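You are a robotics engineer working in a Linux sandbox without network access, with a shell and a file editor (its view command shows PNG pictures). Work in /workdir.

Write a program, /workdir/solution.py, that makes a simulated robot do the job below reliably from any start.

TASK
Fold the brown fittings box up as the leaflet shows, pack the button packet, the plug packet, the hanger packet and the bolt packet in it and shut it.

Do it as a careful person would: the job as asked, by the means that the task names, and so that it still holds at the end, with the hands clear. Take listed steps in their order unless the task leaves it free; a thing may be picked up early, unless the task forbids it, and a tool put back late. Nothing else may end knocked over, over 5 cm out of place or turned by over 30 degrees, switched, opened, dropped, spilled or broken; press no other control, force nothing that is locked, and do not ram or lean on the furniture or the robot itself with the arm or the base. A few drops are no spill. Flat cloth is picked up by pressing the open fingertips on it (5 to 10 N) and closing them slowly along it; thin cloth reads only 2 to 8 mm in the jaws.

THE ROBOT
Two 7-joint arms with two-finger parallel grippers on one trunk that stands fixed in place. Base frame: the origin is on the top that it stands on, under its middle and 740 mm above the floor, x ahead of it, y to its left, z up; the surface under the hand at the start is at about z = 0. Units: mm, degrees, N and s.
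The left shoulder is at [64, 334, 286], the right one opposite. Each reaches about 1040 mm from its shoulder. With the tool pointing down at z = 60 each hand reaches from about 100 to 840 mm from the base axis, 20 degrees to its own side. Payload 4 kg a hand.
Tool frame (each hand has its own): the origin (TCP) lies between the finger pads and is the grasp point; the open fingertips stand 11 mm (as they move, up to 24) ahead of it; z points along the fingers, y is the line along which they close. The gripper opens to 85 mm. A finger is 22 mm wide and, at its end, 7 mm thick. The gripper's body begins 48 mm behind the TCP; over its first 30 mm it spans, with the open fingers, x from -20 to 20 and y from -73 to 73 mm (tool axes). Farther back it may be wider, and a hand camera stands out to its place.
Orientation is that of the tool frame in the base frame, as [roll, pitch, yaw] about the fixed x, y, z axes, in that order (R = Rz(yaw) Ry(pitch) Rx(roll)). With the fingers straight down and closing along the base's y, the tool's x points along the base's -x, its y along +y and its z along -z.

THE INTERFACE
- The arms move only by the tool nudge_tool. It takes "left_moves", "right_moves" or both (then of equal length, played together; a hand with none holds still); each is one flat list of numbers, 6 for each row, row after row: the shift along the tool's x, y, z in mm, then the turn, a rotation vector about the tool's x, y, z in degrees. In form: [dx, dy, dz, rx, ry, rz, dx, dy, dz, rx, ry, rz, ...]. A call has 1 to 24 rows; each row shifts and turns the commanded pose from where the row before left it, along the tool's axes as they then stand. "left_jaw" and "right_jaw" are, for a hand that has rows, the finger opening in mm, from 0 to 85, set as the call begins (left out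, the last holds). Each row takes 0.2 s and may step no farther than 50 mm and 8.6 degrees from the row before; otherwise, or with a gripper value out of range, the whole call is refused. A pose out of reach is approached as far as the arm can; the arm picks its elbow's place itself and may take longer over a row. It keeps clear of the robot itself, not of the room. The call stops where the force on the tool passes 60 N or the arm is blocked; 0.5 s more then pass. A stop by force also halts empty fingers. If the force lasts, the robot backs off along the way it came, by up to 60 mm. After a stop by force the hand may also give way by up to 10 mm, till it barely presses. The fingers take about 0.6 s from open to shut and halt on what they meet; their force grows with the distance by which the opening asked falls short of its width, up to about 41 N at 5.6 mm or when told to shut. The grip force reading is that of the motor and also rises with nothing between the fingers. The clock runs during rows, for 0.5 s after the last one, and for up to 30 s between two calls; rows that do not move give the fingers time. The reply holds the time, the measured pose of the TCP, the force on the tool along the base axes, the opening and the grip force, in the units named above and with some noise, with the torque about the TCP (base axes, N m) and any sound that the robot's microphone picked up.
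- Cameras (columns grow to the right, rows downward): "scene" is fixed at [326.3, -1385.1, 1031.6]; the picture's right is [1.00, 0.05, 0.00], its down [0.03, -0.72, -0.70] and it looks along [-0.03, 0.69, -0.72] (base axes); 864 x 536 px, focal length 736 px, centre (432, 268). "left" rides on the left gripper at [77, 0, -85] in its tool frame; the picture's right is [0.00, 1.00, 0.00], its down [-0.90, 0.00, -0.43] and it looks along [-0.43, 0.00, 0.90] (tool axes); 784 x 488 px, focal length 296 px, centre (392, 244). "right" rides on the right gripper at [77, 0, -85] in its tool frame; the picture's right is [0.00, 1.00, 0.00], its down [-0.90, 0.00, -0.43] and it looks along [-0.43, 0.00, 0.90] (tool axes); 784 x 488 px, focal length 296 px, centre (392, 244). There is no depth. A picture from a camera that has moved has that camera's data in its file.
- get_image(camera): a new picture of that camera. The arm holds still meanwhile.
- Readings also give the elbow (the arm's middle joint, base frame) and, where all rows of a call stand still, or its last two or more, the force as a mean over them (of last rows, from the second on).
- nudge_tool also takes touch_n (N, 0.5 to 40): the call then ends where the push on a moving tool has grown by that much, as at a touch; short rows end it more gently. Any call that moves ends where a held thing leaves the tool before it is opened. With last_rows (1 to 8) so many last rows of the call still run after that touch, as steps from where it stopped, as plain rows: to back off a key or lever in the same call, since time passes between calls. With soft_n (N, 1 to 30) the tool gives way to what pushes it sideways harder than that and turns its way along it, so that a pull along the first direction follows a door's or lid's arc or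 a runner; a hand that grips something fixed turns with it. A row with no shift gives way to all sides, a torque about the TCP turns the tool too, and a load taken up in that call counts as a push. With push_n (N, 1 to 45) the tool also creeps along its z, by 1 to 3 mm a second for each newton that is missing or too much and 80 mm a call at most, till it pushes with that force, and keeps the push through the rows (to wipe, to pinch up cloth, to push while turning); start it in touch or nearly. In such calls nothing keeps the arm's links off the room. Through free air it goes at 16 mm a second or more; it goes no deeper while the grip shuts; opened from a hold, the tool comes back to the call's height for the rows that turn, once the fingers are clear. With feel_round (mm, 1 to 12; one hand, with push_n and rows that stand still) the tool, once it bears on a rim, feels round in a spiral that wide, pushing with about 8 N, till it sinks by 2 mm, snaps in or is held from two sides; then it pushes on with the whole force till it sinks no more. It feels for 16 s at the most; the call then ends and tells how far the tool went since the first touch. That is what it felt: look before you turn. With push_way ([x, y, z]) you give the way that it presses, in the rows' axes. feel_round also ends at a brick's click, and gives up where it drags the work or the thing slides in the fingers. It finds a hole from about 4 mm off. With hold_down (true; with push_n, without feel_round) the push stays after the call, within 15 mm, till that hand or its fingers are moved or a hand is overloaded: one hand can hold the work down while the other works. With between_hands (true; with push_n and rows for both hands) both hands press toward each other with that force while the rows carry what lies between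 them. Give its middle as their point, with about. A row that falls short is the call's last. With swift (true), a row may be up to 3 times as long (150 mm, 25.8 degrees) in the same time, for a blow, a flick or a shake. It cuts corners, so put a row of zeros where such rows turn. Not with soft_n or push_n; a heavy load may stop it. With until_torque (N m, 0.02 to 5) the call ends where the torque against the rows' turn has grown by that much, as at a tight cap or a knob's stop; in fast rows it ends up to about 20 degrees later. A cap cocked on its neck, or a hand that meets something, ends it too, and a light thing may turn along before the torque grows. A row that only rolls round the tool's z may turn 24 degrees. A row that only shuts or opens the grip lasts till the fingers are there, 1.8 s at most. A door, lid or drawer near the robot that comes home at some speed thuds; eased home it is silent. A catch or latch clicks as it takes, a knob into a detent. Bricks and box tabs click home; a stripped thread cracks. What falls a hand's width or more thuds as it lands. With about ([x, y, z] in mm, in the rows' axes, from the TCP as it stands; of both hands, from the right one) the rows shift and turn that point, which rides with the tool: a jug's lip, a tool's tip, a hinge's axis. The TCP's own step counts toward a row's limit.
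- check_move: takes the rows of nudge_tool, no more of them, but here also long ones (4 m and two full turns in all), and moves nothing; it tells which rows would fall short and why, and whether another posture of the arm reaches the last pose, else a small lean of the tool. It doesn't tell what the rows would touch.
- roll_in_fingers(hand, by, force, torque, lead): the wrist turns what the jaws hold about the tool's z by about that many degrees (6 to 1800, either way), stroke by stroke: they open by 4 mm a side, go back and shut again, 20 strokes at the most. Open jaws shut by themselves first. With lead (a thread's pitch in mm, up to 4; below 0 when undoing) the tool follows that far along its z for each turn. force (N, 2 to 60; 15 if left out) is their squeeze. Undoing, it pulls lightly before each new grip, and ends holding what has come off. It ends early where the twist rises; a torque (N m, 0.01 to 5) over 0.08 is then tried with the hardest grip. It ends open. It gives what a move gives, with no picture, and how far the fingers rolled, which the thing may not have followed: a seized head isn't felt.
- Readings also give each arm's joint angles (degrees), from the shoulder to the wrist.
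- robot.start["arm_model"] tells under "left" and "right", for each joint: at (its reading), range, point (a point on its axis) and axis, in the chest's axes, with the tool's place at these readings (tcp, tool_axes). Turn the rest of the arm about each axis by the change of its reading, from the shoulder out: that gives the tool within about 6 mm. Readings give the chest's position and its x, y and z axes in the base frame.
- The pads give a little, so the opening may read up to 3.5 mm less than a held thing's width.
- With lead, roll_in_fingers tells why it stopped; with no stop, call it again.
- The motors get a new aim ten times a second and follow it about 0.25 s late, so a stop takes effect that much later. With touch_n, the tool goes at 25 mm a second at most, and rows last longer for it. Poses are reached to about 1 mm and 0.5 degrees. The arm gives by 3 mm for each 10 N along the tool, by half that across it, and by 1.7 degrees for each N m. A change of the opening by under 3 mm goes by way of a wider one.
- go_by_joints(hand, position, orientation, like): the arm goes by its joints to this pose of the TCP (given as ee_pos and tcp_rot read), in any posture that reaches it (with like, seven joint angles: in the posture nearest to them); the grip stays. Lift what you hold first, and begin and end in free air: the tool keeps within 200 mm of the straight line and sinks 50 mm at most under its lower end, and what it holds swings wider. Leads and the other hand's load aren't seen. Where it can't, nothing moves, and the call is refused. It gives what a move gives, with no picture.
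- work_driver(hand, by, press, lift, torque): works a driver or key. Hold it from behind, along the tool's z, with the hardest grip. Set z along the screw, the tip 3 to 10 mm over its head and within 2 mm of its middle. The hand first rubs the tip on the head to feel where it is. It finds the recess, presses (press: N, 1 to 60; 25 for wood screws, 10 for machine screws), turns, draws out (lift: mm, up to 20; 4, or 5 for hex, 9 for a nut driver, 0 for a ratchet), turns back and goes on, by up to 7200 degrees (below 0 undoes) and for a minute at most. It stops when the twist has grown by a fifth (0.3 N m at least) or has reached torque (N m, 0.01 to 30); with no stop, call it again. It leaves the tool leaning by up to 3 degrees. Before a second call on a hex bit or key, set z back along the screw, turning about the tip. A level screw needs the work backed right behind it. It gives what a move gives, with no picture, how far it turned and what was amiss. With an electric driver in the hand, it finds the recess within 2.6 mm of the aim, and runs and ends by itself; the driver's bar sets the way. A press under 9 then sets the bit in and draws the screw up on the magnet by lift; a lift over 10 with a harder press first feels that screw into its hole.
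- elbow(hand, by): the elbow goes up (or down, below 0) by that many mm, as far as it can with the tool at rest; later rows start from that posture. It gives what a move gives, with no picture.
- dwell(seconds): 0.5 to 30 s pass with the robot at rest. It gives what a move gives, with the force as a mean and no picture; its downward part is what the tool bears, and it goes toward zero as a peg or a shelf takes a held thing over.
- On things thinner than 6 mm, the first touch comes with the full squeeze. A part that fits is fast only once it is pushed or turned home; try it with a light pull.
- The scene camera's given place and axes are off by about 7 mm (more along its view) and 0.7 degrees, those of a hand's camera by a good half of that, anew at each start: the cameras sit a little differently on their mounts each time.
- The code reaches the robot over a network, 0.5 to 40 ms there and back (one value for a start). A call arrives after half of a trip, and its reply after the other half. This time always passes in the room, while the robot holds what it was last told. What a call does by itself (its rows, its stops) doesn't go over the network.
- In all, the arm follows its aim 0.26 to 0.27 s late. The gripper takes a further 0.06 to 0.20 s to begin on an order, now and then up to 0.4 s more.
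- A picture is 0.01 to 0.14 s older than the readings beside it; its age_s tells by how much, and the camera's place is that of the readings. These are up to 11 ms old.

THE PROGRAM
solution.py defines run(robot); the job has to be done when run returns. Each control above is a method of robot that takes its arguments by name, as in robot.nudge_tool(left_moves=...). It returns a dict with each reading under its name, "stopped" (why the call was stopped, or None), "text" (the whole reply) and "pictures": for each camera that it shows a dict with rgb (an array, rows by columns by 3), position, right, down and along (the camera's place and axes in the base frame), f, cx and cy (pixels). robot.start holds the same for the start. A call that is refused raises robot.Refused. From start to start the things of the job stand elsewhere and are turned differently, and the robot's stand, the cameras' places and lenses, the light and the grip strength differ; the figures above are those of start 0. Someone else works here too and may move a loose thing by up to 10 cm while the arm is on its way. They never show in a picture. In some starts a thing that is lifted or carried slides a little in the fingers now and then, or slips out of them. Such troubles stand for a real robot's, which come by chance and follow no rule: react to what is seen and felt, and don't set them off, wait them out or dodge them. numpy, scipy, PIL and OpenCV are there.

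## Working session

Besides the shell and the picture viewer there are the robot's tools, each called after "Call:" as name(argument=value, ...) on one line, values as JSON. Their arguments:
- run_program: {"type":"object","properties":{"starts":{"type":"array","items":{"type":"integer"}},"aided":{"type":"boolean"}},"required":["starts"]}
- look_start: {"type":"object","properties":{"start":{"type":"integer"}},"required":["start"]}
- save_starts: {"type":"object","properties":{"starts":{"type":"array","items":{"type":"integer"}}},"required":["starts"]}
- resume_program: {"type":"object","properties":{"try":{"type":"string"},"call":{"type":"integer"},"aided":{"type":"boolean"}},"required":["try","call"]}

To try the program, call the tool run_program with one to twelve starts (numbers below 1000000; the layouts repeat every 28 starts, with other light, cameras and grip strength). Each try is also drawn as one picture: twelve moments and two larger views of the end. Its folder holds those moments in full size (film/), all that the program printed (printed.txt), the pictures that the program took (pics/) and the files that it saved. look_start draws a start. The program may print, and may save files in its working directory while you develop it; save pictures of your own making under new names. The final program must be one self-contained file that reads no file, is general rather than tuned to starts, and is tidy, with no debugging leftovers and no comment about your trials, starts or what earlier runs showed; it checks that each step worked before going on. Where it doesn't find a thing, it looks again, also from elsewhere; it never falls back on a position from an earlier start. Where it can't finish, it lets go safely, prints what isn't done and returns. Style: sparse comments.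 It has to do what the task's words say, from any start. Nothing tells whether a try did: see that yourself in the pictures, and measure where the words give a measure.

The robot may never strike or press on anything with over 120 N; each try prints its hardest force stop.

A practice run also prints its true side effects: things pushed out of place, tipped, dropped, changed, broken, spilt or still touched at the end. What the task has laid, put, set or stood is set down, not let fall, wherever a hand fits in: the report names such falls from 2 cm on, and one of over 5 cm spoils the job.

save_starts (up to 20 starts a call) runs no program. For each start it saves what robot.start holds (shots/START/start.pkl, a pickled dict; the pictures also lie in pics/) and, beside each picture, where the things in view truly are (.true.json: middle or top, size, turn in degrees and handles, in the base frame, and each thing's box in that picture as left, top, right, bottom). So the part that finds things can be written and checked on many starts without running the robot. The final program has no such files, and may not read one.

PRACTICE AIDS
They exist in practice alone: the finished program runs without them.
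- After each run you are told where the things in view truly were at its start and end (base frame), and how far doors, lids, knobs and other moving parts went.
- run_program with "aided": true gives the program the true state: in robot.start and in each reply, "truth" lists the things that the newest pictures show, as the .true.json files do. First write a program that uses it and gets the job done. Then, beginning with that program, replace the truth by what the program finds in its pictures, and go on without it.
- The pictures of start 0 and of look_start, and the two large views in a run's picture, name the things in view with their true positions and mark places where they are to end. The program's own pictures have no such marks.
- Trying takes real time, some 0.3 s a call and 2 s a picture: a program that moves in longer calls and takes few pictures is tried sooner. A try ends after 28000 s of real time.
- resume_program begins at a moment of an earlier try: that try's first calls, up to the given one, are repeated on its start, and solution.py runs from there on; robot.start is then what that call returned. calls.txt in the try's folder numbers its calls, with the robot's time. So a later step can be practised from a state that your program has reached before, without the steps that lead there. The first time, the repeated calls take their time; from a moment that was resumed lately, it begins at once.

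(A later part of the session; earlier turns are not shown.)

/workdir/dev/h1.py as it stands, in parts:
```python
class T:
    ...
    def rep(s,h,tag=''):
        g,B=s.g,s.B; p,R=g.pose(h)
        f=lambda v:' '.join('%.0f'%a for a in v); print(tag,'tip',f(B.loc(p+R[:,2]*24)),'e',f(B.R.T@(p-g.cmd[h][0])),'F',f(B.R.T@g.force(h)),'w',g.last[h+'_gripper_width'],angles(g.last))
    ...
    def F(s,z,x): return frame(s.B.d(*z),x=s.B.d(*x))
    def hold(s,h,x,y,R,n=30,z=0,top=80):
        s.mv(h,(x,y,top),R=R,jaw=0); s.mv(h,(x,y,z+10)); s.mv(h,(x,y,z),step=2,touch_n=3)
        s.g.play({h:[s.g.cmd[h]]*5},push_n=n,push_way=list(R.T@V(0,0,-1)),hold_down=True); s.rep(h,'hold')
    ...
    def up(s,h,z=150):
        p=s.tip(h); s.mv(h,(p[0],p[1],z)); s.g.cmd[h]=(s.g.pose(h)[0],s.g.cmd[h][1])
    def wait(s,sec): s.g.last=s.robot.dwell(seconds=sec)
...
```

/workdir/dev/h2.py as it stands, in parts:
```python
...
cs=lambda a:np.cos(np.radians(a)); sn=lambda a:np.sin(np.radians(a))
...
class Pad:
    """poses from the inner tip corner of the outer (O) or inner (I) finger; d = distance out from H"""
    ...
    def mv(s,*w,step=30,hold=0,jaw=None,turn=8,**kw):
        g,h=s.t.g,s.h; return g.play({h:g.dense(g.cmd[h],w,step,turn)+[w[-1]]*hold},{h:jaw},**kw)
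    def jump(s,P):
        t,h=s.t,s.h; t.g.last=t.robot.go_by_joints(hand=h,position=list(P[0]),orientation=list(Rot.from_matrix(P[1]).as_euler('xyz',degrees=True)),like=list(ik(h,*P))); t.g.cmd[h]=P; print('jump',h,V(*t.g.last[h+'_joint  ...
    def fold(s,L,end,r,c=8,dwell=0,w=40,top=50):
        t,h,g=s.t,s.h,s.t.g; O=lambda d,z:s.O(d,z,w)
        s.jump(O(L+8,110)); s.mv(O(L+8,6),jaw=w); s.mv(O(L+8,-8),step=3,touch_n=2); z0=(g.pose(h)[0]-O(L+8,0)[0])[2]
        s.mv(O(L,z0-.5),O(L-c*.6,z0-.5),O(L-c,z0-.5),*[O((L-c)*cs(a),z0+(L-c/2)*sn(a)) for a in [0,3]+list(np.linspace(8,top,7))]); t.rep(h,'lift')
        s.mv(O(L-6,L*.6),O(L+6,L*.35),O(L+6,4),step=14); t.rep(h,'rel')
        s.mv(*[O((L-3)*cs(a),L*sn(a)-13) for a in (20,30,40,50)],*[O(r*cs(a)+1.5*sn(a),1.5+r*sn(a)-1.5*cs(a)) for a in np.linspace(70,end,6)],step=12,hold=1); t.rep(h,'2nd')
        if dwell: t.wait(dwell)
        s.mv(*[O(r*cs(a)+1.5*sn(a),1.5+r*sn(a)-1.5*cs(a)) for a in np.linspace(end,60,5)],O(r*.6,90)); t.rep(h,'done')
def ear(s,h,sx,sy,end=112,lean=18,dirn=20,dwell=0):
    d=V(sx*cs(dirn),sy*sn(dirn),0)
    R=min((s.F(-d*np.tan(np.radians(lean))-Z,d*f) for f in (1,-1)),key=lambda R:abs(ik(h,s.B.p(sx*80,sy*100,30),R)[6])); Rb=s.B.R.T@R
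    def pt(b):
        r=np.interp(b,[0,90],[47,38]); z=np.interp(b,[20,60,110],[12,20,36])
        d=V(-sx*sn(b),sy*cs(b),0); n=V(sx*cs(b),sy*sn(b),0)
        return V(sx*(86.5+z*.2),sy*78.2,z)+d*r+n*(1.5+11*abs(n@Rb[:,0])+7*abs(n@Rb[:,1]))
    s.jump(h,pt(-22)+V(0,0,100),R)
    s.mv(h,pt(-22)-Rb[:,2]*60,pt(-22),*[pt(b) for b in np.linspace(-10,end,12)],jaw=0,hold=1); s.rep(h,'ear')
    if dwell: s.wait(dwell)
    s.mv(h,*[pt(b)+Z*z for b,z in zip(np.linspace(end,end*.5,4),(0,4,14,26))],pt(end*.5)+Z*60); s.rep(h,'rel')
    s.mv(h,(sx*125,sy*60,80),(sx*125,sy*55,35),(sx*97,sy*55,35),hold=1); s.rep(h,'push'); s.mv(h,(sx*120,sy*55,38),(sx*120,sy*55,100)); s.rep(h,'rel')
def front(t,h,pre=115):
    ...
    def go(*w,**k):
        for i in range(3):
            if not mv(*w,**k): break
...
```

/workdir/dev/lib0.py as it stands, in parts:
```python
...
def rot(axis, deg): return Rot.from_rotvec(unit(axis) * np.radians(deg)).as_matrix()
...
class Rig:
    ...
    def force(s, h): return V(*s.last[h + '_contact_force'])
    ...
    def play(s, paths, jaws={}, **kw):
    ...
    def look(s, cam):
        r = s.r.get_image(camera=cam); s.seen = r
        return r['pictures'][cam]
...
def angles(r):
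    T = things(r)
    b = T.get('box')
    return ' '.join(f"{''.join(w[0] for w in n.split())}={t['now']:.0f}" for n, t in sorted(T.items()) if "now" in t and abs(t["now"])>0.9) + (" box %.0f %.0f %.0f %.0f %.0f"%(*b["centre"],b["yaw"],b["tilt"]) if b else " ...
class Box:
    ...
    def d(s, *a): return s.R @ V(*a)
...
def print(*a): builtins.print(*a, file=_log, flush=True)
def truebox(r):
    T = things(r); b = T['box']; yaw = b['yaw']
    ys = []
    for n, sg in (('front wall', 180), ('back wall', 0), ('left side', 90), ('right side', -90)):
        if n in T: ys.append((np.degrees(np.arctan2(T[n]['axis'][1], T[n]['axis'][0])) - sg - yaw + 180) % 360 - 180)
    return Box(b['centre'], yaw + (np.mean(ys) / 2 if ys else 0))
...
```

```bash
cd /workdir
cat >> dev/h2.py <<'EOF'
def carry(t,h,d):
    g=t.g; p,R=g.cmd[h]; g.go(h,p+t.B.d(*d),step=20); g.look('scene'); t.B=truebox(g.seen); t.rep(h,'carried')
EOF
python3 - <<'EOF'
s=open('/workdir/dev/h2.py').read()
s=s.replace("def ear(s,h,sx,sy,end=112,lean=18,dirn=20,dwell=0):","def ear(s,h,sx,sy,end=112,lean=18,dirn=20,dwell=0,k=.2):").replace("86.5+z*.2","86.5+z*k")
s=s.replace("    s.mv(h,(sx*125,sy*60,80)","    if k==0: return\n    s.mv(h,(sx*125,sy*60,80)")
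open('/workdir/dev/h2.py','w').write(s)
EOF
cat > dev/t1.py <<'EOF'
def run(robot):
    t=T(robot); g=t.g; B=t.B; h='left'; r='right'
    p=Pad(t,h,(0,0,0),(0,-1,0)); mv=p.mv
    O=lambda y,z,w=50,a=8:p.O(-y,z,w,a)
    g.play({h:[g.cmd[h]]},{h:0}); mv(O(-76,70,0,0))
    for z in (55,52,49,46):
        mv(O(-76,z,0,0),step=3,hold=1); t.rep(h,z)
    print(g.last['text'][-300:])
    mv(O(-78,80,0,0)); t.rep(h,'up'); g.play({h:[g.cmd[h]]},{h:30}); mv(O(-78,25,0,0)); g.play({h:[g.cmd[h]]},{h:0}); t.rep(h,'pinch')
    g.play({r:[g.cmd[r]]},{r:30}); t.up(r,120); g.play({r:[g.cmd[r]]},{r:0})
    carry(t,h,(0,-120,0))
    ear(t,r,-1,1,end=145,dwell=6,k=0,lean=13,dirn=0); ear(t,r,1,1,end=145,dwell=6,k=0,lean=13,dirn=-25)
    t.up(r,130)
    carry(t,h,(0,-100,0)); g.play({h:[g.cmd[h]]},{h:30}); t.up(h,130)
    g.look(h); g.look(r)
EOF
cat dev/lib0.py dev/h1.py dev/h2.py dev/t1.py > solution.py; tail -1 runs/042_start27/calls.txt
```

```text
151 271.7 s get_image
```

Call:
resume_program(try="042_start27", call=149, aided=true)

```text
start 27: the program ran to its end; ended at 328 s after 31 calls; force stops 0; side effects: none; picture: runs/043_start27/film.png
truly, at the start (base frame, mm): brown fittings box middle [234.0, 205.0, 2.0], turned -170.0 degrees; button packet middle [348.0, 463.0, 10.0], turned 152.0 degrees; brown fittings box inside top [235.0, 203.0, 3.0], turned -170.0 degrees; plug packet middle [191.0, 644.0, 9.0], turned -29.0 degrees; hanger packet middle [385.0, 687.0, 9.0], turned -126.0 degrees; bolt packet middle [236.0, 515.0, 9.0], turned -16.0 degrees; brown fittings box left lid wing middle [372.0, 11.0, 2.0], turned to 0.0 degrees (shut 90.0, open 0.0); brown fittings box left back ear middle [364.0, 118.0, 2.0], turned to 0.0 degrees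 (shut 90.0, open 0.0); brown fittings box lid middle [270.0, -3.0, 2.0], turned to 0.0 degrees (shut 90.0, open 0.0); brown fittings box back wall middle [253.0, 98.0, 2.0], turned to -0.0 degrees (shut 90.0, open 0.0); brown fittings box left side middle [346.0, 224.0, 2.0], turned to -0.0 degrees (shut 90.0, open 0.0); brown fittings box lid flap middle [287.0, -100.0, 2.0], turned to 0.0 degrees (shut 90.0, open 0.0); brown fittings box right lid wing middle [170.0, -24.0, 2.0], turned to 0.0 degrees (shut 90.0, open 0.0); brown fittings box right back ear middle [141.0, 80.0, 2.0], turned to 0.0 degrees (shut 90.0, open 0.0); brown fittings box left front ear middle [328.0, 330.0, 2.0], turned to -0.0 degrees (shut 90.0, open 0.0); brown fittings box right side middle [123.0, 186.0, 2.0], turned to -0.0 degrees (shut 90.0, open 0.0)
truly, at the end (base frame, mm): brown fittings box middle [298.0, 184.0, 2.0], turned -180.0 degrees; button packet middle [348.0, 463.0, 10.0], turned 152.0 degrees; brown fittings box inside top [298.0, 182.0, 3.0], turned -180.0 degrees; plug packet middle [191.0, 644.0, 9.0], turned -29.0 degrees; hanger packet middle [385.0, 687.0, 9.0], turned -126.0 degrees; bolt packet middle [236.0, 515.0, 9.0], turned -16.0 degrees; brown fittings box wall top middle [298.0, 263.0, 55.0], turned to 87.0 degrees (shut 90.0, open 0.0); brown fittings box inner wall middle [298.0, 259.0, 29.0], turned to 92.2 degrees (shut 90.0, open 0.0); brown fittings box front wall middle [298.0, 266.0, 28.0], turned to 89.5 degrees (shut 90.0, open 0.0); brown fittings box right lid wing middle [196.0, -31.0, 2.0], turned to 0.1 degrees (shut 90.0, open 0.0); brown fittings box lid middle [299.0, -27.0, 2.0], turned to 0.1 degrees (shut 90.0, open 0.0); brown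 fittings box right side middle [211.0, 184.0, 28.0], turned to 89.1 degrees (shut 90.0, open 0.0); brown fittings box right back ear middle [241.0, 105.0, 29.0], turned to 87.9 degrees (shut 90.0, open 0.0); brown fittings box left side middle [385.0, 184.0, 28.0], turned to 89.8 degrees (shut 90.0, open 0.0); brown fittings box back wall middle [298.0, 76.0, 2.0], turned to -0.1 degrees (shut 90.0, open 0.0); brown fittings box lid flap middle [299.0, -126.0, 2.0], turned to 0.0 degrees (shut 90.0, open 0.0)
truly, parts that move: brown fittings box left lid wing turns from 90 (shut) to 0 (open) degrees: 0 at the start, 0 to 0.1 on the way, 0.1 at the end; brown fittings box left back ear turns from 90 (shut) to 0 (open) degrees: 0 at the start, 0 to 149.4 on the way, 87.4 at the end; brown fittings box lid turns from 90 (shut) to 0 (open) degrees: 0 at the start, 0 to 0.2 on the way, 0.1 at the end; brown fittings box back wall turns from 90 (shut) to 0 (open) degrees: -0 at the start, -1.1 to 0.2 on the way, -0.1 at the end; brown fittings box left side turns from 90 (shut) to 0 (open) degrees: -0 at the start, -0 to 90.4 on the way, 89.8 at the end; brown fittings box lid flap turns from 90 (shut) to 0 (open) degrees: 0 at the start, 0 to 0 on the way, 0 at the end; brown fittings box right lid wing turns from 90 (shut) to 0 (open) degrees: 0 at the start, 0 to 0.1 on the way, 0.1 at the end; brown fittings box right back ear turns from 90 (shut) to 0 (open) degrees: 0 at the start, -0.1 to 149.9 on the way, 87.9 at the end
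```

```bash
cd /workdir && ./last 300; ./crop '043*/pics/*left.png' '043*/pics/*right.png'; tail -1 runs/043_start27/calls.txt
```

```text
043_start27
55 tip 1 -76 57 e 0 0 2 F -1 1 1 w 0.2 fw=90 iw=99 lfe=90 ls=90 rfe=90 rs=89 wt=80 box 300 -36 2 -180 0
  NOTE heard : click, click
52 tip 1 -75 57 e 0 1 4 F 1 -0 7 w 0.2 fw=90 iw=98 lfe=90 ls=90 rfe=90 rs=89 wt=81 box 300 -36 2 -180 0
49 tip 1 -74 56 e 1 2 7 F 2 -0 14 w 0.2 fw=90 iw=98 lfe=90 ls=90 rfe=91 rs=89 wt=82 box 300 -36 2 -180 0
46 tip 0 -74 56 e 0 2 10 F 3 -1 18 w 0.2 fw=90 iw=93 lfe=90 ls=90 rfe=91 rs=89 wt=87 box 300 -36 2 -180 0
th: 2.8
right_grip_force: 23.1
right_joint angles: [37.9, 35.3, 0.7, 112.3, -0.6, 32.3, -126.4]
right_elbow: [254.4, -180.4, 629.5]
left joints allow a turn about the tool's z of: [290.0, -190.0]
chest position: [0.2, 0.2, 285.6]
chest axes: [[1.0, 0.0, 0.0002], [0.0, 1.0, 0.0], [-0.0002, 0.0, 1.0]]
up tip 0 -78 82 e 0 0 2 F -0 0 0 w 0.2 fw=90 iw=92 lfe=90 ls=90 rfe=90 rs=89 wt=87 box 300 -36 2 -180 0
pinch tip 0 -78 27 e 0 -0 2 F -0 -0 1 w 9.7 fw=90 iw=93 lfe=90 ls=90 rfe=90 rs=89 wt=88 box 300 -36 2 -180 0
carried tip -0 -78 27 e 1 -0 2 F -1 0 4 w 9.7 fw=90 iw=93 lfe=90 ls=90 rfe=90 rs=89 wt=88 box 298 84 2 -180 0
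jump right [ 34.7  38.9   0.   85.3  -8.   66.8 -30.6] [ 33.8  38.9  -1.   85.5  -7.5  66.6 -30.9]
ear tip -53 55 35 e -0 -0 -1 F 0 0 -0 w 0.0 fw=90 iw=93 lbe=149 lfe=90 ls=90 rfe=90 rs=89 wt=88 box 298 84 2 -180 0
rel tip -52 101 84 e -0 -0 -0 F 0 -0 -0 w 0.0 fw=90 iw=93 lbe=88 lfe=90 ls=90 rfe=90 rs=89 wt=88 box 298 83 2 -180 0
jump right [ 80.5  19.1  -0.  122.6  18.5  43.3  60.7] [ 78.1  19.2  -2.8 122.6  19.9  43.5  59.4]
ear tip 54 54 37 e 0 -1 1 F -1 1 0 w 0.0 fw=90 iw=93 lbe=88 lfe=90 ls=90 rbe=150 rfe=90 rs=89 wt=88 box 298 83 2 -180 0
rel tip 50 99 83 e -2 -0 -1 F -1 1 1 w 0.0 fw=90 iw=93 lbe=88 lfe=90 ls=90 rbe=88 rfe=90 rs=89 wt=88 box 298 83 2 -180 0
carried tip -0 -78 27 e 0 -0 2 F -1 1 2 w 9.7 fw=90 iw=93 lfe=90 ls=90 rbe=88 rfe=90 rs=89 wt=88 box 298 184 2 -180 0
180 327.6 s get_image
```

View /workdir/pics/v.png

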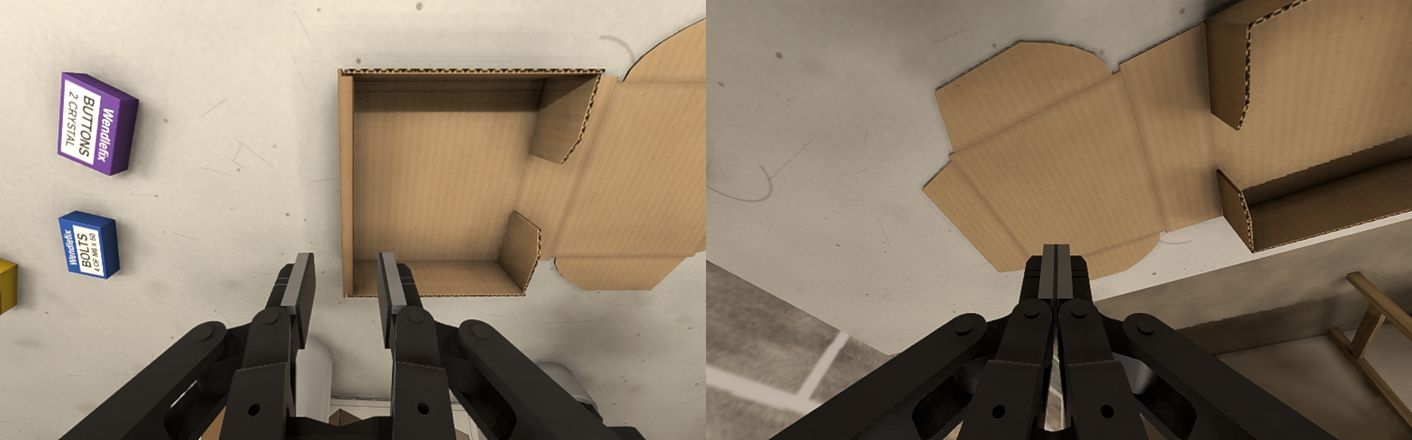

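```bash
cd /workdir
cat > dev/t1.py <<'EOF'
def run(robot):
    t=T(robot); g=t.g; B=t.B; h='left'; r='right'
    R=t.F((0,.53,-1),(0,-1,0)); g.play({h:[g.cmd[h]]},{h:0})
    t.jump(r,(0,330,150),t.F((0,0,-1),(0,1,0)))
    t.jump(h,(0,150,130),R); t.hold(h,0,180,R,40)
    g.play({r:[g.cmd[r]]},{r:40}); g.look(h)
    Pad(t,r,(81.7,245,0),(1,0,0),cam=(0,1,0)).fold(45,172,32,dwell=6)
    Pad(t,r,(-81.7,245,0),(-1,0,0),cam=(0,1,0)).fold(45,165,32,dwell=6)
    Pad(t,r,(0,287.6,0),(0,1,0)).fold(46,172,32,dwell=6)
    t.up(r,150); g.look(r); g.look(h); g.look('scene'); print(angles(g.seen))
EOF
cat dev/lib0.py dev/h1.py dev/h2.py dev/t1.py > solution.py
```

```text
(no output)
```

Call:
resume_program(try="043_start27", call=180, aided=true)

```text
start 27: the program ran to its end; ended at 418 s after 38 calls; force stops 0; side effects: fittings box lid is still touched; picture: runs/044_start27/film.png
truly, at the start (base frame, mm): brown fittings box middle [234.0, 205.0, 2.0], turned -170.0 degrees; button packet middle [348.0, 463.0, 10.0], turned 152.0 degrees; brown fittings box inside top [235.0, 203.0, 3.0], turned -170.0 degrees; plug packet middle [191.0, 644.0, 9.0], turned -29.0 degrees; hanger packet middle [385.0, 687.0, 9.0], turned -126.0 degrees; bolt packet middle [236.0, 515.0, 9.0], turned -16.0 degrees; brown fittings box left lid wing middle [372.0, 11.0, 2.0], turned to 0.0 degrees (shut 90.0, open 0.0); brown fittings box left back ear middle [364.0, 118.0, 2.0], turned to 0.0 degrees (shut 90.0, open 0.0); brown fittings box lid middle [270.0, -3.0, 2.0], turned to 0.0 degrees (shut 90.0, open 0.0); brown fittings box back wall middle [253.0, 98.0, 2.0], turned to -0.0 degrees (shut 90.0, open 0.0); brown fittings box left side middle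 [346.0, 224.0, 2.0], turned to -0.0 degrees (shut 90.0, open 0.0); brown fittings box lid flap middle [287.0, -100.0, 2.0], turned to 0.0 degrees (shut 90.0, open 0.0); brown fittings box right lid wing middle [170.0, -24.0, 2.0], turned to 0.0 degrees (shut 90.0, open 0.0); brown fittings box right back ear middle [141.0, 80.0, 2.0], turned to 0.0 degrees (shut 90.0, open 0.0); brown fittings box left front ear middle [328.0, 330.0, 2.0], turned to -0.0 degrees (shut 90.0, open 0.0); brown fittings box right side middle [123.0, 186.0, 2.0], turned to -0.0 degrees (shut 90.0, open 0.0)
truly, at the end (base frame, mm): brown fittings box middle [298.0, 182.0, 2.0], turned -179.0 degrees; button packet middle [348.0, 463.0, 10.0], turned 152.0 degrees; brown fittings box inside top [298.0, 180.0, 3.0], turned -179.0 degrees; plug packet middle [191.0, 644.0, 9.0], turned -29.0 degrees; hanger packet middle [385.0, 687.0, 9.0], turned -126.0 degrees; bolt packet middle [236.0, 515.0, 9.0], turned -16.0 degrees; brown fittings box lid middle [301.0, -29.0, 1.0], turned to 0.2 degrees (shut 90.0, open 0.0); brown fittings box back wall middle [300.0, 74.0, 1.0], turned to -0.2 degrees (shut 90.0, open 0.0); brown fittings box right lid wing middle [222.0, -34.0, 22.0], turned to 98.9 degrees (shut 90.0, open 0.0); brown fittings box left lid wing middle [381.0, -31.0, 22.0], turned to 95.7 degrees (shut 90.0, open 0.0); brown fittings box right back ear middle [242.0, 102.0, 29.0], turned to 87.9 degrees (shut 90.0, open 0.0); brown fittings box left back ear middle [357.0, 103.0, 28.0], turned to 87.4 degrees (shut 90.0, open 0.0); brown fittings box lid flap middle [302.0, -101.0, 23.0], turned to 102.0 degrees (shut 90.0, open 0.0); brown fittings box right side middle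 [211.0, 181.0, 28.0], turned to 89.0 degrees (shut 90.0, open 0.0); brown fittings box left side middle [385.0, 183.0, 28.0], turned to 89.6 degrees (shut 90.0, open 0.0); brown fittings box inner wall middle [297.0, 257.0, 29.0], turned to 92.2 degrees (shut 90.0, open 0.0)
truly, parts that move: brown fittings box left lid wing turns from 90 (shut) to 0 (open) degrees: 0 at the start, 0 to 162.2 on the way, 95.7 at the end; brown fittings box left back ear turns from 90 (shut) to 0 (open) degrees: 0 at the start, 0 to 149.4 on the way, 87.4 at the end; brown fittings box lid turns from 90 (shut) to 0 (open) degrees: 0 at the start, 0 to 0.2 on the way, 0.2 at the end; brown fittings box back wall turns from 90 (shut) to 0 (open) degrees: -0 at the start, -0.3 to -0 on the way, -0.2 at the end; brown fittings box left side turns from 90 (shut) to 0 (open) degrees: -0 at the start, -0 to 90 on the way, 89.6 at the end; brown fittings box lid flap turns from 90 (shut) to 0 (open) degrees: 0 at the start, 0 to 172 on the way, 102 at the end; brown fittings box right lid wing turns from 90 (shut) to 0 (open) degrees: 0 at the start, 0 to 167.5 on the way, 98.9 at the end; brown fittings box right back ear turns from 90 (shut) to 0 (open) degrees: 0 at the start, -0.1 to 149.9 on the way, 87.9 at the end
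```

```bash
cd /workdir && ./last 300; ./crop '044*/pics/*left.png' '044*/pics/*right.png'; tail -1 runs/044_start27/calls.txt
```

```text
044_start27
jump right [  37.7   10.     0.   123.6   -0.    46.4 -127.7] [  38.6   10.     1.1  123.7   -0.1   46.3 -127.3]
jump left [ 30.4  15.2  -0.  133.  -56.8  28.8 -70.3] [ 31.2  15.3   1.3 132.9 -56.9  29.4 -70.1]
hold tip 0 180 7 e 0 0 0 F 4 -7 41 w 0.1 iw=92 lbe=87 ls=90 rbe=88 rs=89 box 298 184 2 -180 0
jump right [  72.9   13.1   -0.9  130.9   13.7   34.6 -174.8]
lift tip 86 244 33 e 0 -1 -0 F -0 0 0 w 40.1 lbe=87 ls=90 rbe=88 rlw=8 rs=89 wt=87 box 298 183 2 -179 0
rel tip 114 243 6 e 1 -2 0 F 1 -1 -1 w 40.1 lbe=87 ls=90 rbe=88 rlw=8 rs=89 wt=87 box 298 183 2 -179 0
2nd tip 30 244 10 e -1 -1 1 F 2 -0 5 w 40.1 lbe=87 ls=90 rbe=88 rlw=166 rs=89 wt=87 box 297 182 2 -179 0
done tip 80 244 91 e -1 -1 -1 F 1 -1 0 w 40.1 lbe=87 ls=90 rbe=88 rlw=99 rs=89 wt=87 box 297 182 2 -179 0
jump right [  35.1   33.8    1.9   94.2   -6.2   59.  -119.9]
lift tip -92 246 36 e -6 1 3 F -8 3 4 w 41.6 lbe=87 llw=52 ls=90 rbe=88 rlw=99 rs=89 wt=87 box 297 182 2 -179 0
rel tip -113 243 6 e -0 -2 0 F 1 -0 0 w 40.1 lbe=87 llw=22 ls=90 rbe=88 rlw=99 rs=89 wt=87 box 297 182 2 -179 0
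2nd tip -33 245 14 e -2 -0 2 F -2 2 2 w 40.6 lbe=87 llw=162 ls=90 rbe=88 rlw=99 rs=89 wt=87 box 297 182 2 -179 0
done tip -81 244 91 e -0 -1 -0 F -1 1 -1 w 39.9 lbe=87 llw=96 ls=90 rbe=88 rlw=99 rs=89 wt=87 box 297 182 2 -179 0
jump right [ 29.   13.1  -2.5 130.9 -11.9  32.4 -21.4]
lift tip 2 297 35 e 2 5 1 F 0 11 7 w 41.6 lbe=87 llw=96 ls=90 lf=49 rbe=88 rlw=99 rs=89 wt=87 box 298 182 2 -179 0
rel tip 2 320 6 e 2 0 0 F 1 1 0 w 39.9 lbe=87 llw=96 ls=90 lf=20 rbe=88 rlw=99 rs=89 wt=87 box 298 182 2 -179 0
2nd tip 1 236 9 e 0 0 -0 F 2 1 2 w 40.3 lbe=87 llw=96 ls=90 lf=172 rbe=88 rlw=99 rs=89 wt=87 box 298 182 2 -179 0
done tip 1 286 90 e 1 -1 -1 F -0 1 1 w 39.9 lbe=87 llw=96 ls=90 lf=102 rbe=88 rlw=99 rs=89 wt=87 box 298 182 2 -179 0
iw=92 lbe=87 llw=96 ls=90 lf=102 rbe=88 rlw=99 rs=89 box 298 182 2 -179 0
218 418.2 s get_image
```

```bash
cd /workdir
cat > dev/t1.py <<'EOF'
def run(robot):
    t=T(robot); g=t.g; B=t.B; h='left'; r='right'
    t.up(h,130); R=t.F((0,.27,-1),(0,-1,0)); t.mv(h,(0,-86,130),R=R); t.hold(h,0,-86,R,15,z=55,top=90)
    p=Pad(t,r,(-81.7,245,0),(-1,0,0),cam=(0,1,0))
    g.play({r:[g.cmd[r]]},{r:30}); p.jump(p.O(-2,110,0,-5)); p.mv(p.O(-2,22,0,-5)); g.play({r:[g.cmd[r]]},{r:0}); t.rep(r,'pinch')
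    P0,R0=g.cmd[r]; H=B.p(0,81.5,1.5); ax=B.d(1,0,0)
    p.mv(*[(H+rot(ax,a)@(P0-H),rot(ax,a*.5)@R0) for a in range(5,41,5)]); t.rep(r,'lifted')
    g.play({r:[g.cmd[r]]},{r:30}); t.rep(r,'rel'); t.up(r,190)
    q=Pad(t,r,(0,0,0),(0,1,0)); g.play({r:[g.cmd[r]]},{r:0})
    Q=lambda y,z,a=20:q.O(y+6.5*cs(a),z-6.5*sn(a),0,a)
    q.jump(Q(320,150)); q.mv(Q(310,14,30),Q(280,14,30)); t.rep(r,'under')
    for a in (20,35,50,65,80,88):
        q.mv(Q(81.5+185*cs(a)+1.5,1.5+185*sn(a),30)); t.rep(r,a)
    g.look('scene')
    for a in (5,15,30,45,55,65,70,75,80,85,88,91):
        q.mv(Q(81.5-120*sn(a)+1.5,56+120*cs(a),max(0,30-a/2))); t.rep(r,('l',a))
        if np.linalg.norm(g.force(r))>25: break
    g.look(r); t.wait(8)
    t.up(r,160); t.rep(r,'free'); g.look('scene'); t.wait(5); t.rep(r,'free')
    g.look(r); g.look(h)
EOF
cat dev/lib0.py dev/h1.py dev/h2.py dev/t1.py > solution.py
```

```text
(no output)
```

Call:
resume_program(try="044_start27", call=218, aided=true)

```text
start 27: the program ran to its end; ended at 480 s after 39 calls; force stops 1, the hardest at 60 N; side effects: fittings box roll is still touched; picture: runs/045_start27/film.png
truly, at the start (base frame, mm): brown fittings box middle [234.0, 205.0, 2.0], turned -170.0 degrees; button packet middle [348.0, 463.0, 10.0], turned 152.0 degrees; brown fittings box inside top [235.0, 203.0, 3.0], turned -170.0 degrees; plug packet middle [191.0, 644.0, 9.0], turned -29.0 degrees; hanger packet middle [385.0, 687.0, 9.0], turned -126.0 degrees; bolt packet middle [236.0, 515.0, 9.0], turned -16.0 degrees; brown fittings box left lid wing middle [372.0, 11.0, 2.0], turned to 0.0 degrees (shut 90.0, open 0.0); brown fittings box left back ear middle [364.0, 118.0, 2.0], turned to 0.0 degrees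 (shut 90.0, open 0.0); brown fittings box lid middle [270.0, -3.0, 2.0], turned to 0.0 degrees (shut 90.0, open 0.0); brown fittings box back wall middle [253.0, 98.0, 2.0], turned to -0.0 degrees (shut 90.0, open 0.0); brown fittings box left side middle [346.0, 224.0, 2.0], turned to -0.0 degrees (shut 90.0, open 0.0); brown fittings box lid flap middle [287.0, -100.0, 2.0], turned to 0.0 degrees (shut 90.0, open 0.0); brown fittings box right lid wing middle [170.0, -24.0, 2.0], turned to 0.0 degrees (shut 90.0, open 0.0); brown fittings box right back ear middle [141.0, 80.0, 2.0], turned to 0.0 degrees (shut 90.0, open 0.0); brown fittings box left front ear middle [328.0, 330.0, 2.0], turned to -0.0 degrees (shut 90.0, open 0.0); brown fittings box right side middle [123.0, 186.0, 2.0], turned to -0.0 degrees (shut 90.0, open 0.0)
truly, at the end (base frame, mm): brown fittings box middle [299.0, 195.0, 2.0], turned -180.0 degrees; button packet middle [348.0, 463.0, 10.0], turned 152.0 degrees; brown fittings box inside top [299.0, 193.0, 3.0], turned -180.0 degrees; plug packet middle [191.0, 644.0, 9.0], turned -29.0 degrees; hanger packet middle [385.0, 687.0, 9.0], turned -126.0 degrees; bolt packet middle [236.0, 515.0, 9.0], turned -16.0 degrees; brown fittings box wall top middle [299.0, 274.0, 55.0], turned to 87.5 degrees (shut 90.0, open 0.0); brown fittings box front wall middle [298.0, 277.0, 28.0], turned to 89.4 degrees (shut 90.0, open 0.0); brown fittings box inner wall middle [299.0, 270.0, 29.0], turned to 91.7 degrees (shut 90.0, open 0.0); brown fittings box left front ear middle [356.0, 274.0, 28.0], turned to 89.6 degrees (shut 90.0, open 0.0); brown fittings box right side middle [212.0, 194.0, 28.0], turned to 89.1 degrees (shut 90.0, open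 0.0); brown fittings box left side middle [386.0, 196.0, 28.0], turned to 89.5 degrees (shut 90.0, open 0.0); brown fittings box right back ear middle [242.0, 115.0, 29.0], turned to 87.7 degrees (shut 90.0, open 0.0); brown fittings box left back ear middle [357.0, 116.0, 28.0], turned to 87.2 degrees (shut 90.0, open 0.0); brown fittings box back wall middle [300.0, 87.0, 6.0], turned to 8.7 degrees (shut 90.0, open 0.0); brown fittings box left lid wing middle [381.0, -15.0, 40.0], turned to 94.2 degrees (shut 90.0, open 0.0)
truly, parts that move: brown fittings box left lid wing turns from 90 (shut) to 0 (open) degrees: 0 at the start, 0 to 162.2 on the way, 94.2 at the end; brown fittings box left back ear turns from 90 (shut) to 0 (open) degrees: 0 at the start, 0 to 87.4 on the way, 87.2 at the end; brown fittings box lid turns from 90 (shut) to 0 (open) degrees: 0 at the start, -3 to 2.9 on the way, -1.1 at the end; brown fittings box back wall turns from 90 (shut) to 0 (open) degrees: -0 at the start, -0.2 to 9.8 on the way, 8.7 at the end; brown fittings box left side turns from 90 (shut) to 0 (open) degrees: -0 at the start, -0 to 89.8 on the way, 89.5 at the end; brown fittings box lid flap turns from 90 (shut) to 0 (open) degrees: 0 at the start, 0 to 172 on the way, 102.1 at the end; brown fittings box right lid wing turns from 90 (shut) to 0 (open) degrees: 0 at the start, 0 to 167.5 on the way, 98.8 at the end; brown fittings box right back ear turns from 90 (shut) to 0 (open) degrees: 0 at the start, 0 to 87.9 on the way, 87.7 at the end
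```

```bash
cd /workdir && ./last 300 | sed 's/ ls=9.//; s/ rs=..//; s/ wt=..//; s/ iw=..//; s/ fw=..//; s/ .fe=..//g'; ./crop '045*/pics/*left.png' '045*/pics/*right.png'; tail -1 runs/045_start27/calls.txt
```

```text
045_start27
hold tip 1 -87 54 e 0 0 0 F 0 -1 15 w 0.2 lbe=87 lf=102 rbe=88 rlw=99 box 298 183 2 -179 0
jump right [  43.3   24.8    1.4  110.8    4.1   40.7 -134.2]
pinch tip -80 244 20 e -0 -1 -2 F 0 -0 0 w 2.6 llw=95 lf=102 rlw=99 box 298 183 2 -179 0
lifted tip -80 191 119 e -0 4 0 F -1 6 1 w 3.1 lbe=87 llw=94 l=3 lf=102 rlw=99 box 297 184 2 -179 0
rel tip -80 190 119 e -1 4 0 F 0 -1 0 w 30.1 bw=7 lbe=87 llw=94 l=-2 lf=102 box 297 184 2 -179 0
jump right [ 15.3   7.4  -0.7 133.  -32.   38.6   9.6]
under tip 1 290 11 e 1 4 -0 F -0 10 1 w 0.0 llw=94 l=-3 lf=102 rbe=88 rlw=99 box 298 186 2 -179 0
  NOTE stops so far : 1, the hardest at 60 N
STOP stopped in row 2 (left hand): the force on the tool passed its limit at 60 N (the readings are from after the stop); the commanded pose is now the measured one
20 tip 2 284 25 e 0 0 0 F -1 0 -0 w 0.0 llw=94 lf=102 rbe=88 rlw=99 box 298 193 2 -180 0
  NOTE stops so far : 1, the hardest at 60 N
35 tip -1 240 106 e -1 -1 2 F -0 -0 0 w 0.0 llw=94 lf=102 rbe=88 rlw=99 box 298 194 2 -180 0
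  NOTE stops so far : 1, the hardest at 60 N
50 tip -1 208 141 e -1 -0 1 F -0 -1 1 w 0.0 llw=94 lf=102 rbe=88 rlw=99 box 298 194 2 -180 0
  NOTE stops so far : 1, the hardest at 60 N
65 tip -3 166 166 e -3 -1 -0 F -0 1 -0 w 0.0 llw=94 lf=102 rbe=88 rlw=99 box 298 194 2 -180 0
  NOTE stops so far : 1, the hardest at 60 N
80 tip -3 119 179 e -2 -2 -1 F 0 -1 0 w 0.0 lbe=87 llw=94 rbe=88 rlw=99 box 298 194 2 -180 0
  NOTE stops so far : 1, the hardest at 60 N
88 tip -3 94 181 e -3 -1 -2 F -0 -0 -0 w 0.0 bw=10 lbe=87 llw=94 rbe=88 rlw=99 box 298 194 2 -180 0
  NOTE stops so far : 1, the hardest at 60 N
('l', 5) tip -4 78 171 e -4 -0 -1 F 0 -0 -0 w 0.0 bw=10 lbe=87 llw=94 rbe=88 box 298 194 2 -180 0
  NOTE stops so far : 1, the hardest at 60 N
('l', 15) tip -3 58 169 e -3 -1 -1 F -0 1 1 w 0.0 bw=10 lbe=87 llw=94 rbe=88 box 298 194 2 -180 0
  NOTE stops so far : 1, the hardest at 60 N
('l', 30) tip -3 29 156 e -3 -1 -2 F 0 -0 0 w 0.0 bw=10 lbe=87 llw=94 rbe=88 box 298 194 2 -180 0
  NOTE stops so far : 1, the hardest at 60 N
('l', 45) tip -3 5 138 e -3 0 -2 F 0 0 1 w 0.0 bw=10 lbe=87 llw=94 rbe=88 box 298 194 2 -180 0
  NOTE stops so far : 1, the hardest at 60 N
('l', 55) tip -3 -8 122 e -3 0 -2 F 0 -1 -0 w 0.0 bw=10 lbe=87 llw=94 rbe=88 box 298 194 2 -180 0
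  NOTE stops so far : 1, the hardest at 60 N
('l', 65) tip -5 -19 110 e -5 1 3 F 1 8 9 w 0.0 bw=9 lbe=87 llw=94 l=-1 rbe=88 box 298 194 2 -180 0
  NOTE stops so far : 1, the hardest at 60 N
('l', 70) tip -6 -22 104 e -6 2 7 F 1 14 14 w 0.0 bw=9 lbe=87 llw=94 l=-1 rbe=88 box 298 194 4 -180 2
  NOTE stops so far : 1, the hardest at 60 N
('l', 75) tip -7 -24 97 e -7 3 10 F 1 18 19 w 0.0 bw=9 lbe=87 llw=94 l=-1 rbe=88 box 298 194 5 -180 2
  NOTE stops so far : 1, the hardest at 60 N
free tip -10 -24 159 e 0 0 0 F -1 -0 1 w 0.0 bw=9 lbe=87 llw=94 rbe=88 box 299 195 2 -180 0
free tip -10 -24 159 e -0 0 -0 F -0 0 -0 w 0.0 bw=9 lbe=87 llw=94 rbe=88 box 299 195 2 -180 0
257 480.4 s get_image
```

```bash
cd /workdir && cat > dev/t1.py <<'EOF'
def run(robot):
    t=T(robot); g=t.g; B=t.B; h='left'; r='right'
    t.up(h,130); R=t.F((0,.2,-1),(0,-1,0)); t.mv(h,(0,-86,130),R=R); t.hold(h,0,-80,R,15,z=57,top=90)
    p=Pad(t,r,(-81.7,225,0),(-1,0,0),cam=(0,1,0))
    g.play({r:[g.cmd[r]]},{r:30}); p.jump(p.O(-2,110,0,-5)); p.mv(p.O(-2,26,0,-5)); g.play({r:[g.cmd[r]]},{r:0}); t.rep(r,'pinch')
    P0,R0=g.cmd[r]; H=B.p(0,81.5,1.5); ax=B.d(1,0,0)
    p.mv(*[(H+rot(ax,a)@(P0-H),rot(ax,a*.6)@R0) for a in range(5,61,5)]); t.rep(r,'lifted')
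    g.play({r:[g.cmd[r]]},{r:30}); t.rep(r,'rel'); t.up(r,190)
    q=Pad(t,r,(0,0,0),(0,1,0)); g.play({r:[g.cmd[r]]},{r:0})
    Q=lambda y,z,a=20:q.O(y+6.5*cs(a),z-6.5*sn(a),0,a)
    q.jump(Q(320,170)); q.mv(Q(310,14,30),Q(280,14,30)); t.rep(r,'under')
    for a in (20,35,50,65,80,88):
        q.mv(Q(81.5+185*cs(a)+1.5,1.5+185*sn(a),30)); t.rep(r,a)
        assert np.linalg.norm(g.force(r))<15
    g.look('scene')
    for a in (5,15,30,45,55,65,70,75,80,85,88,91):
        if a==55: t.mv(h,(0,-90,80),(0,-200,150))
        q.mv(Q(81.5-120*sn(a)+1.5,56+120*cs(a),max(0,30-a/2))); t.rep(r,('l',a))
        if np.linalg.norm(g.force(r))>25: break
    g.look(r); t.wait(8)
    t.up(r,160); t.rep(r,'free'); g.look('scene'); t.wait(5); t.rep(r,'free')
    g.look(r); g.look(h)
EOF
cat dev/lib0.py dev/h1.py dev/h2.py dev/t1.py > solution.py
```

```text
(no output)
```

Call:
resume_program(try="044_start27", call=218, aided=true)

```text
start 27: the program ran to its end; ended at 440 s after 12 calls; force stops 0; side effects: fittings box roll is still touched; fittings box left dust is still touched; picture: runs/046_start27/film.png
truly, at the start (base frame, mm): brown fittings box middle [234.0, 205.0, 2.0], turned -170.0 degrees; button packet middle [348.0, 463.0, 10.0], turned 152.0 degrees; brown fittings box inside top [235.0, 203.0, 3.0], turned -170.0 degrees; plug packet middle [191.0, 644.0, 9.0], turned -29.0 degrees; hanger packet middle [385.0, 687.0, 9.0], turned -126.0 degrees; bolt packet middle [236.0, 515.0, 9.0], turned -16.0 degrees; brown fittings box left lid wing middle [372.0, 11.0, 2.0], turned to 0.0 degrees (shut 90.0, open 0.0); brown fittings box left back ear middle [364.0, 118.0, 2.0], turned to 0.0 degrees (shut 90.0, open 0.0); brown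 fittings box lid middle [270.0, -3.0, 2.0], turned to 0.0 degrees (shut 90.0, open 0.0); brown fittings box back wall middle [253.0, 98.0, 2.0], turned to -0.0 degrees (shut 90.0, open 0.0); brown fittings box left side middle [346.0, 224.0, 2.0], turned to -0.0 degrees (shut 90.0, open 0.0); brown fittings box lid flap middle [287.0, -100.0, 2.0], turned to 0.0 degrees (shut 90.0, open 0.0); brown fittings box right lid wing middle [170.0, -24.0, 2.0], turned to 0.0 degrees (shut 90.0, open 0.0); brown fittings box right back ear middle [141.0, 80.0, 2.0], turned to 0.0 degrees (shut 90.0, open 0.0); brown fittings box left front ear middle [328.0, 330.0, 2.0], turned to -0.0 degrees (shut 90.0, open 0.0); brown fittings box right side middle [123.0, 186.0, 2.0], turned to -0.0 degrees (shut 90.0, open 0.0)
truly, at the end (base frame, mm): brown fittings box middle [298.0, 184.0, 2.0], turned -179.0 degrees; button packet middle [348.0, 463.0, 10.0], turned 152.0 degrees; brown fittings box inside top [298.0, 182.0, 3.0], turned -179.0 degrees; plug packet middle [191.0, 644.0, 9.0], turned -29.0 degrees; hanger packet middle [385.0, 687.0, 9.0], turned -126.0 degrees; bolt packet middle [236.0, 515.0, 9.0], turned -16.0 degrees; brown fittings box wall top middle [297.0, 262.0, 55.0], turned to 87.1 degrees (shut 90.0, open 0.0); brown fittings box left lid wing middle [381.0, 45.0, 122.0], turned to 94.4 degrees (shut 90.0, open 0.0); brown fittings box front wall middle [297.0, 266.0, 28.0], turned to 90.3 degrees (shut 90.0, open 0.0); brown fittings box lid middle [301.0, 29.0, 108.0], turned to 2.8 degrees (shut 90.0, open 0.0); brown fittings box lid flap middle [301.0, 7.0, 180.0], turned to 101.9 degrees (shut 90.0, open 0.0); brown fittings box right side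 middle [211.0, 183.0, 28.0], turned to 89.1 degrees (shut 90.0, open 0.0); brown fittings box left side middle [385.0, 186.0, 28.0], turned to 89.6 degrees (shut 90.0, open 0.0); brown fittings box left back ear middle [357.0, 106.0, 28.0], turned to 87.4 degrees (shut 90.0, open 0.0); brown fittings box back wall middle [300.0, 87.0, 23.0], turned to 53.7 degrees (shut 90.0, open 0.0); brown fittings box right lid wing middle [222.0, 43.0, 122.0], turned to 98.9 degrees (shut 90.0, open 0.0)
truly, parts that move: brown fittings box left lid wing turns from 90 (shut) to 0 (open) degrees: 0 at the start, 0 to 95.7 on the way, 94.4 at the end; brown fittings box left back ear turns from 90 (shut) to 0 (open) degrees: 0 at the start, 0 to 87.4 on the way, 87.4 at the end; brown fittings box lid turns from 90 (shut) to 0 (open) degrees: 0 at the start, 0 to 2.8 on the way, 2.8 at the end; brown fittings box back wall turns from 90 (shut) to 0 (open) degrees: -0 at the start, -0.2 to 53.7 on the way, 53.7 at the end; brown fittings box left side turns from 90 (shut) to 0 (open) degrees: -0 at the start, -0 to 89.6 on the way, 89.6 at the end; brown fittings box lid flap turns from 90 (shut) to 0 (open) degrees: 0 at the start, 0 to 102 on the way, 101.9 at the end; brown fittings box right lid wing turns from 90 (shut) to 0 (open) degrees: 0 at the start, 0 to 98.9 on the way, 98.9 at the end; brown fittings box right back ear turns from 90 (shut) to 0 (open) degrees: 0 at the start, 0 to 87.9 on the way, 87.9 at the end
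```

```bash
cd /workdir && ./last 300 | sed 's/ ls=9.//; s/ rs=..//; s/ wt=..//; s/ iw=..//; s/ fw=..//; s/ .fe=..//g'; ./crop '046*/pics/*left.png' '046*/pics/*right.png'; tail -1 runs/046_start27/calls.txt
```

```text
046_start27
hold tip 2 -82 55 e 0 0 0 F 0 -1 12 w 0.2 lbe=87 lf=102 rbe=88 rlw=99 box 298 183 2 -179 0
jump right [  44.2   26.3   -0.4  108.2    5.5   42.2 -137.7]
pinch tip -80 225 25 e -0 -0 -2 F -0 1 1 w 2.7 llw=95 lf=102 box 298 183 2 -179 0
  NOTE right hand out of reach, approached as far as the arm can : row 12 (row 12: the arm would meet the other arm; short by 11.0 mm and 2.0 degrees)
230 440.0 s nudge_toolTraceback (most recent call last):
  File "/workdir/./crop", line 7, in <module>
    f,_,b=a.partition(':'); im=Image.open(sorted(glob.glob('/workdir/runs/'+f))[-1]).convert('RGB')
                                          ~~~~~~~~~~~~~~~~~~~~~~~~~~~~~~~~~~~~~^^^^
IndexError: list index out of range
```

View /workdir/pics/v.png

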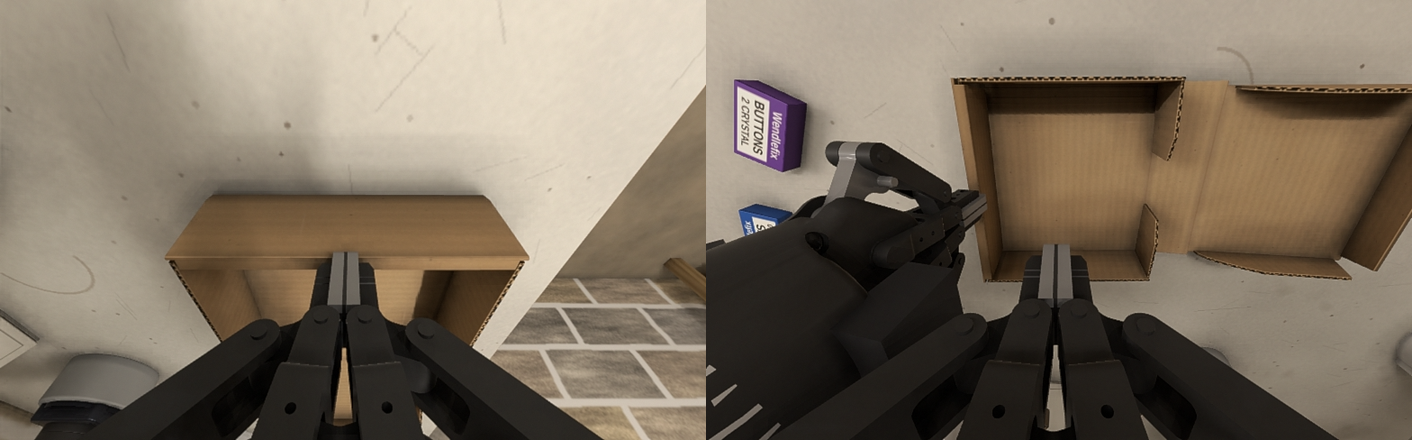

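```bash
cd /workdir && python3 - <<'EOF'
s=open('dev/t1.py').read().split('\n')
open('dev/t1.py','w').write('\n'.join(s[:2]+s[7:]))
EOF
cat dev/lib0.py dev/h1.py dev/h2.py dev/t1.py > solution.py; head -4 dev/t1.py
```

```text
def run(robot):
    t=T(robot); g=t.g; B=t.B; h='left'; r='right'
    g.play({r:[g.cmd[r]]},{r:30}); t.rep(r,'rel'); t.up(r,190)
    q=Pad(t,r,(0,0,0),(0,1,0)); g.play({r:[g.cmd[r]]},{r:0})
```

Call:
resume_program(try="046_start27", call=230, aided=true)

```text
start 27: the program ran to its end; ended at 487 s after 33 calls; force stops 0; side effects: fittings box lid is still touched; picture: runs/047_start27/film.png
truly, at the start (base frame, mm): brown fittings box middle [234.0, 205.0, 2.0], turned -170.0 degrees; button packet middle [348.0, 463.0, 10.0], turned 152.0 degrees; brown fittings box inside top [235.0, 203.0, 3.0], turned -170.0 degrees; plug packet middle [191.0, 644.0, 9.0], turned -29.0 degrees; hanger packet middle [385.0, 687.0, 9.0], turned -126.0 degrees; bolt packet middle [236.0, 515.0, 9.0], turned -16.0 degrees; brown fittings box left lid wing middle [372.0, 11.0, 2.0], turned to 0.0 degrees (shut 90.0, open 0.0); brown fittings box left back ear middle [364.0, 118.0, 2.0], turned to 0.0 degrees (shut 90.0, open 0.0); brown fittings box lid middle [270.0, -3.0, 2.0], turned to 0.0 degrees (shut 90.0, open 0.0); brown fittings box back wall middle [253.0, 98.0, 2.0], turned to -0.0 degrees (shut 90.0, open 0.0); brown fittings box left side middle [346.0, 224.0, 2.0], turned to -0.0 degrees (shut 90.0, open 0.0); brown fittings box lid flap middle [287.0, -100.0, 2.0], turned to 0.0 degrees (shut 90.0, open 0.0); brown fittings box right lid wing middle [170.0, -24.0, 2.0], turned to 0.0 degrees (shut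 90.0, open 0.0); brown fittings box right back ear middle [141.0, 80.0, 2.0], turned to 0.0 degrees (shut 90.0, open 0.0); brown fittings box left front ear middle [328.0, 330.0, 2.0], turned to -0.0 degrees (shut 90.0, open 0.0); brown fittings box right side middle [123.0, 186.0, 2.0], turned to -0.0 degrees (shut 90.0, open 0.0)
truly, at the end (base frame, mm): brown fittings box middle [299.0, 222.0, 2.0], turned -179.0 degrees; button packet middle [348.0, 463.0, 10.0], turned 152.0 degrees; brown fittings box inside top [299.0, 220.0, 3.0], turned -179.0 degrees; plug packet middle [191.0, 644.0, 9.0], turned -29.0 degrees; hanger packet middle [385.0, 687.0, 9.0], turned -126.0 degrees; bolt packet middle [236.0, 515.0, 9.0], turned -16.0 degrees; brown fittings box lid flap middle [299.0, 241.0, 150.0], turned to 101.5 degrees (shut 90.0, open 0.0); brown fittings box lid middle [300.0, 177.0, 110.0], turned to 56.0 degrees (shut 90.0, open 0.0); brown fittings box left lid wing middle [380.0, 196.0, 99.0], turned to 94.1 degrees (shut 90.0, open 0.0); brown fittings box wall top middle [298.0, 300.0, 55.0], turned to 87.2 degrees (shut 90.0, open 0.0); brown fittings box front wall middle [298.0, 303.0, 28.0], turned to 89.5 degrees (shut 90.0, open 0.0); brown fittings box inner wall middle [298.0, 296.0, 29.0], turned to 92.1 degrees (shut 90.0, open 0.0); brown fittings box back wall middle [301.0, 133.0, 27.0], turned to 75.4 degrees (shut 90.0, open 0.0); brown fittings box left front ear middle [356.0, 301.0, 28.0], turned to 89.6 degrees (shut 90.0, open 0.0); brown fittings box right side middle [213.0, 220.0, 28.0], turned to 89.4 degrees (shut 90.0, open 0.0); brown fittings box left side middle [386.0, 223.0, 28.0], turned to 89.5 degrees (shut 90.0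, open 0.0)
truly, parts that move: brown fittings box left lid wing turns from 90 (shut) to 0 (open) degrees: 0 at the start, 0 to 95.7 on the way, 94.1 at the end; brown fittings box left back ear turns from 90 (shut) to 0 (open) degrees: 0 at the start, 0 to 90 on the way, 90 at the end; brown fittings box lid turns from 90 (shut) to 0 (open) degrees: 0 at the start, -2.9 to 91.5 on the way, 56 at the end; brown fittings box back wall turns from 90 (shut) to 0 (open) degrees: -0 at the start, -0.2 to 90.5 on the way, 75.4 at the end; brown fittings box left side turns from 90 (shut) to 0 (open) degrees: -0 at the start, -0 to 89.6 on the way, 89.5 at the end; brown fittings box lid flap turns from 90 (shut) to 0 (open) degrees: 0 at the start, 0 to 102 on the way, 101.5 at the end; brown fittings box right lid wing turns from 90 (shut) to 0 (open) degrees: 0 at the start, 0 to 98.9 on the way, 98.7 at the end; brown fittings box right back ear turns from 90 (shut) to 0 (open) degrees: 0 at the start, 0 to 90 on the way, 90 at the end
```

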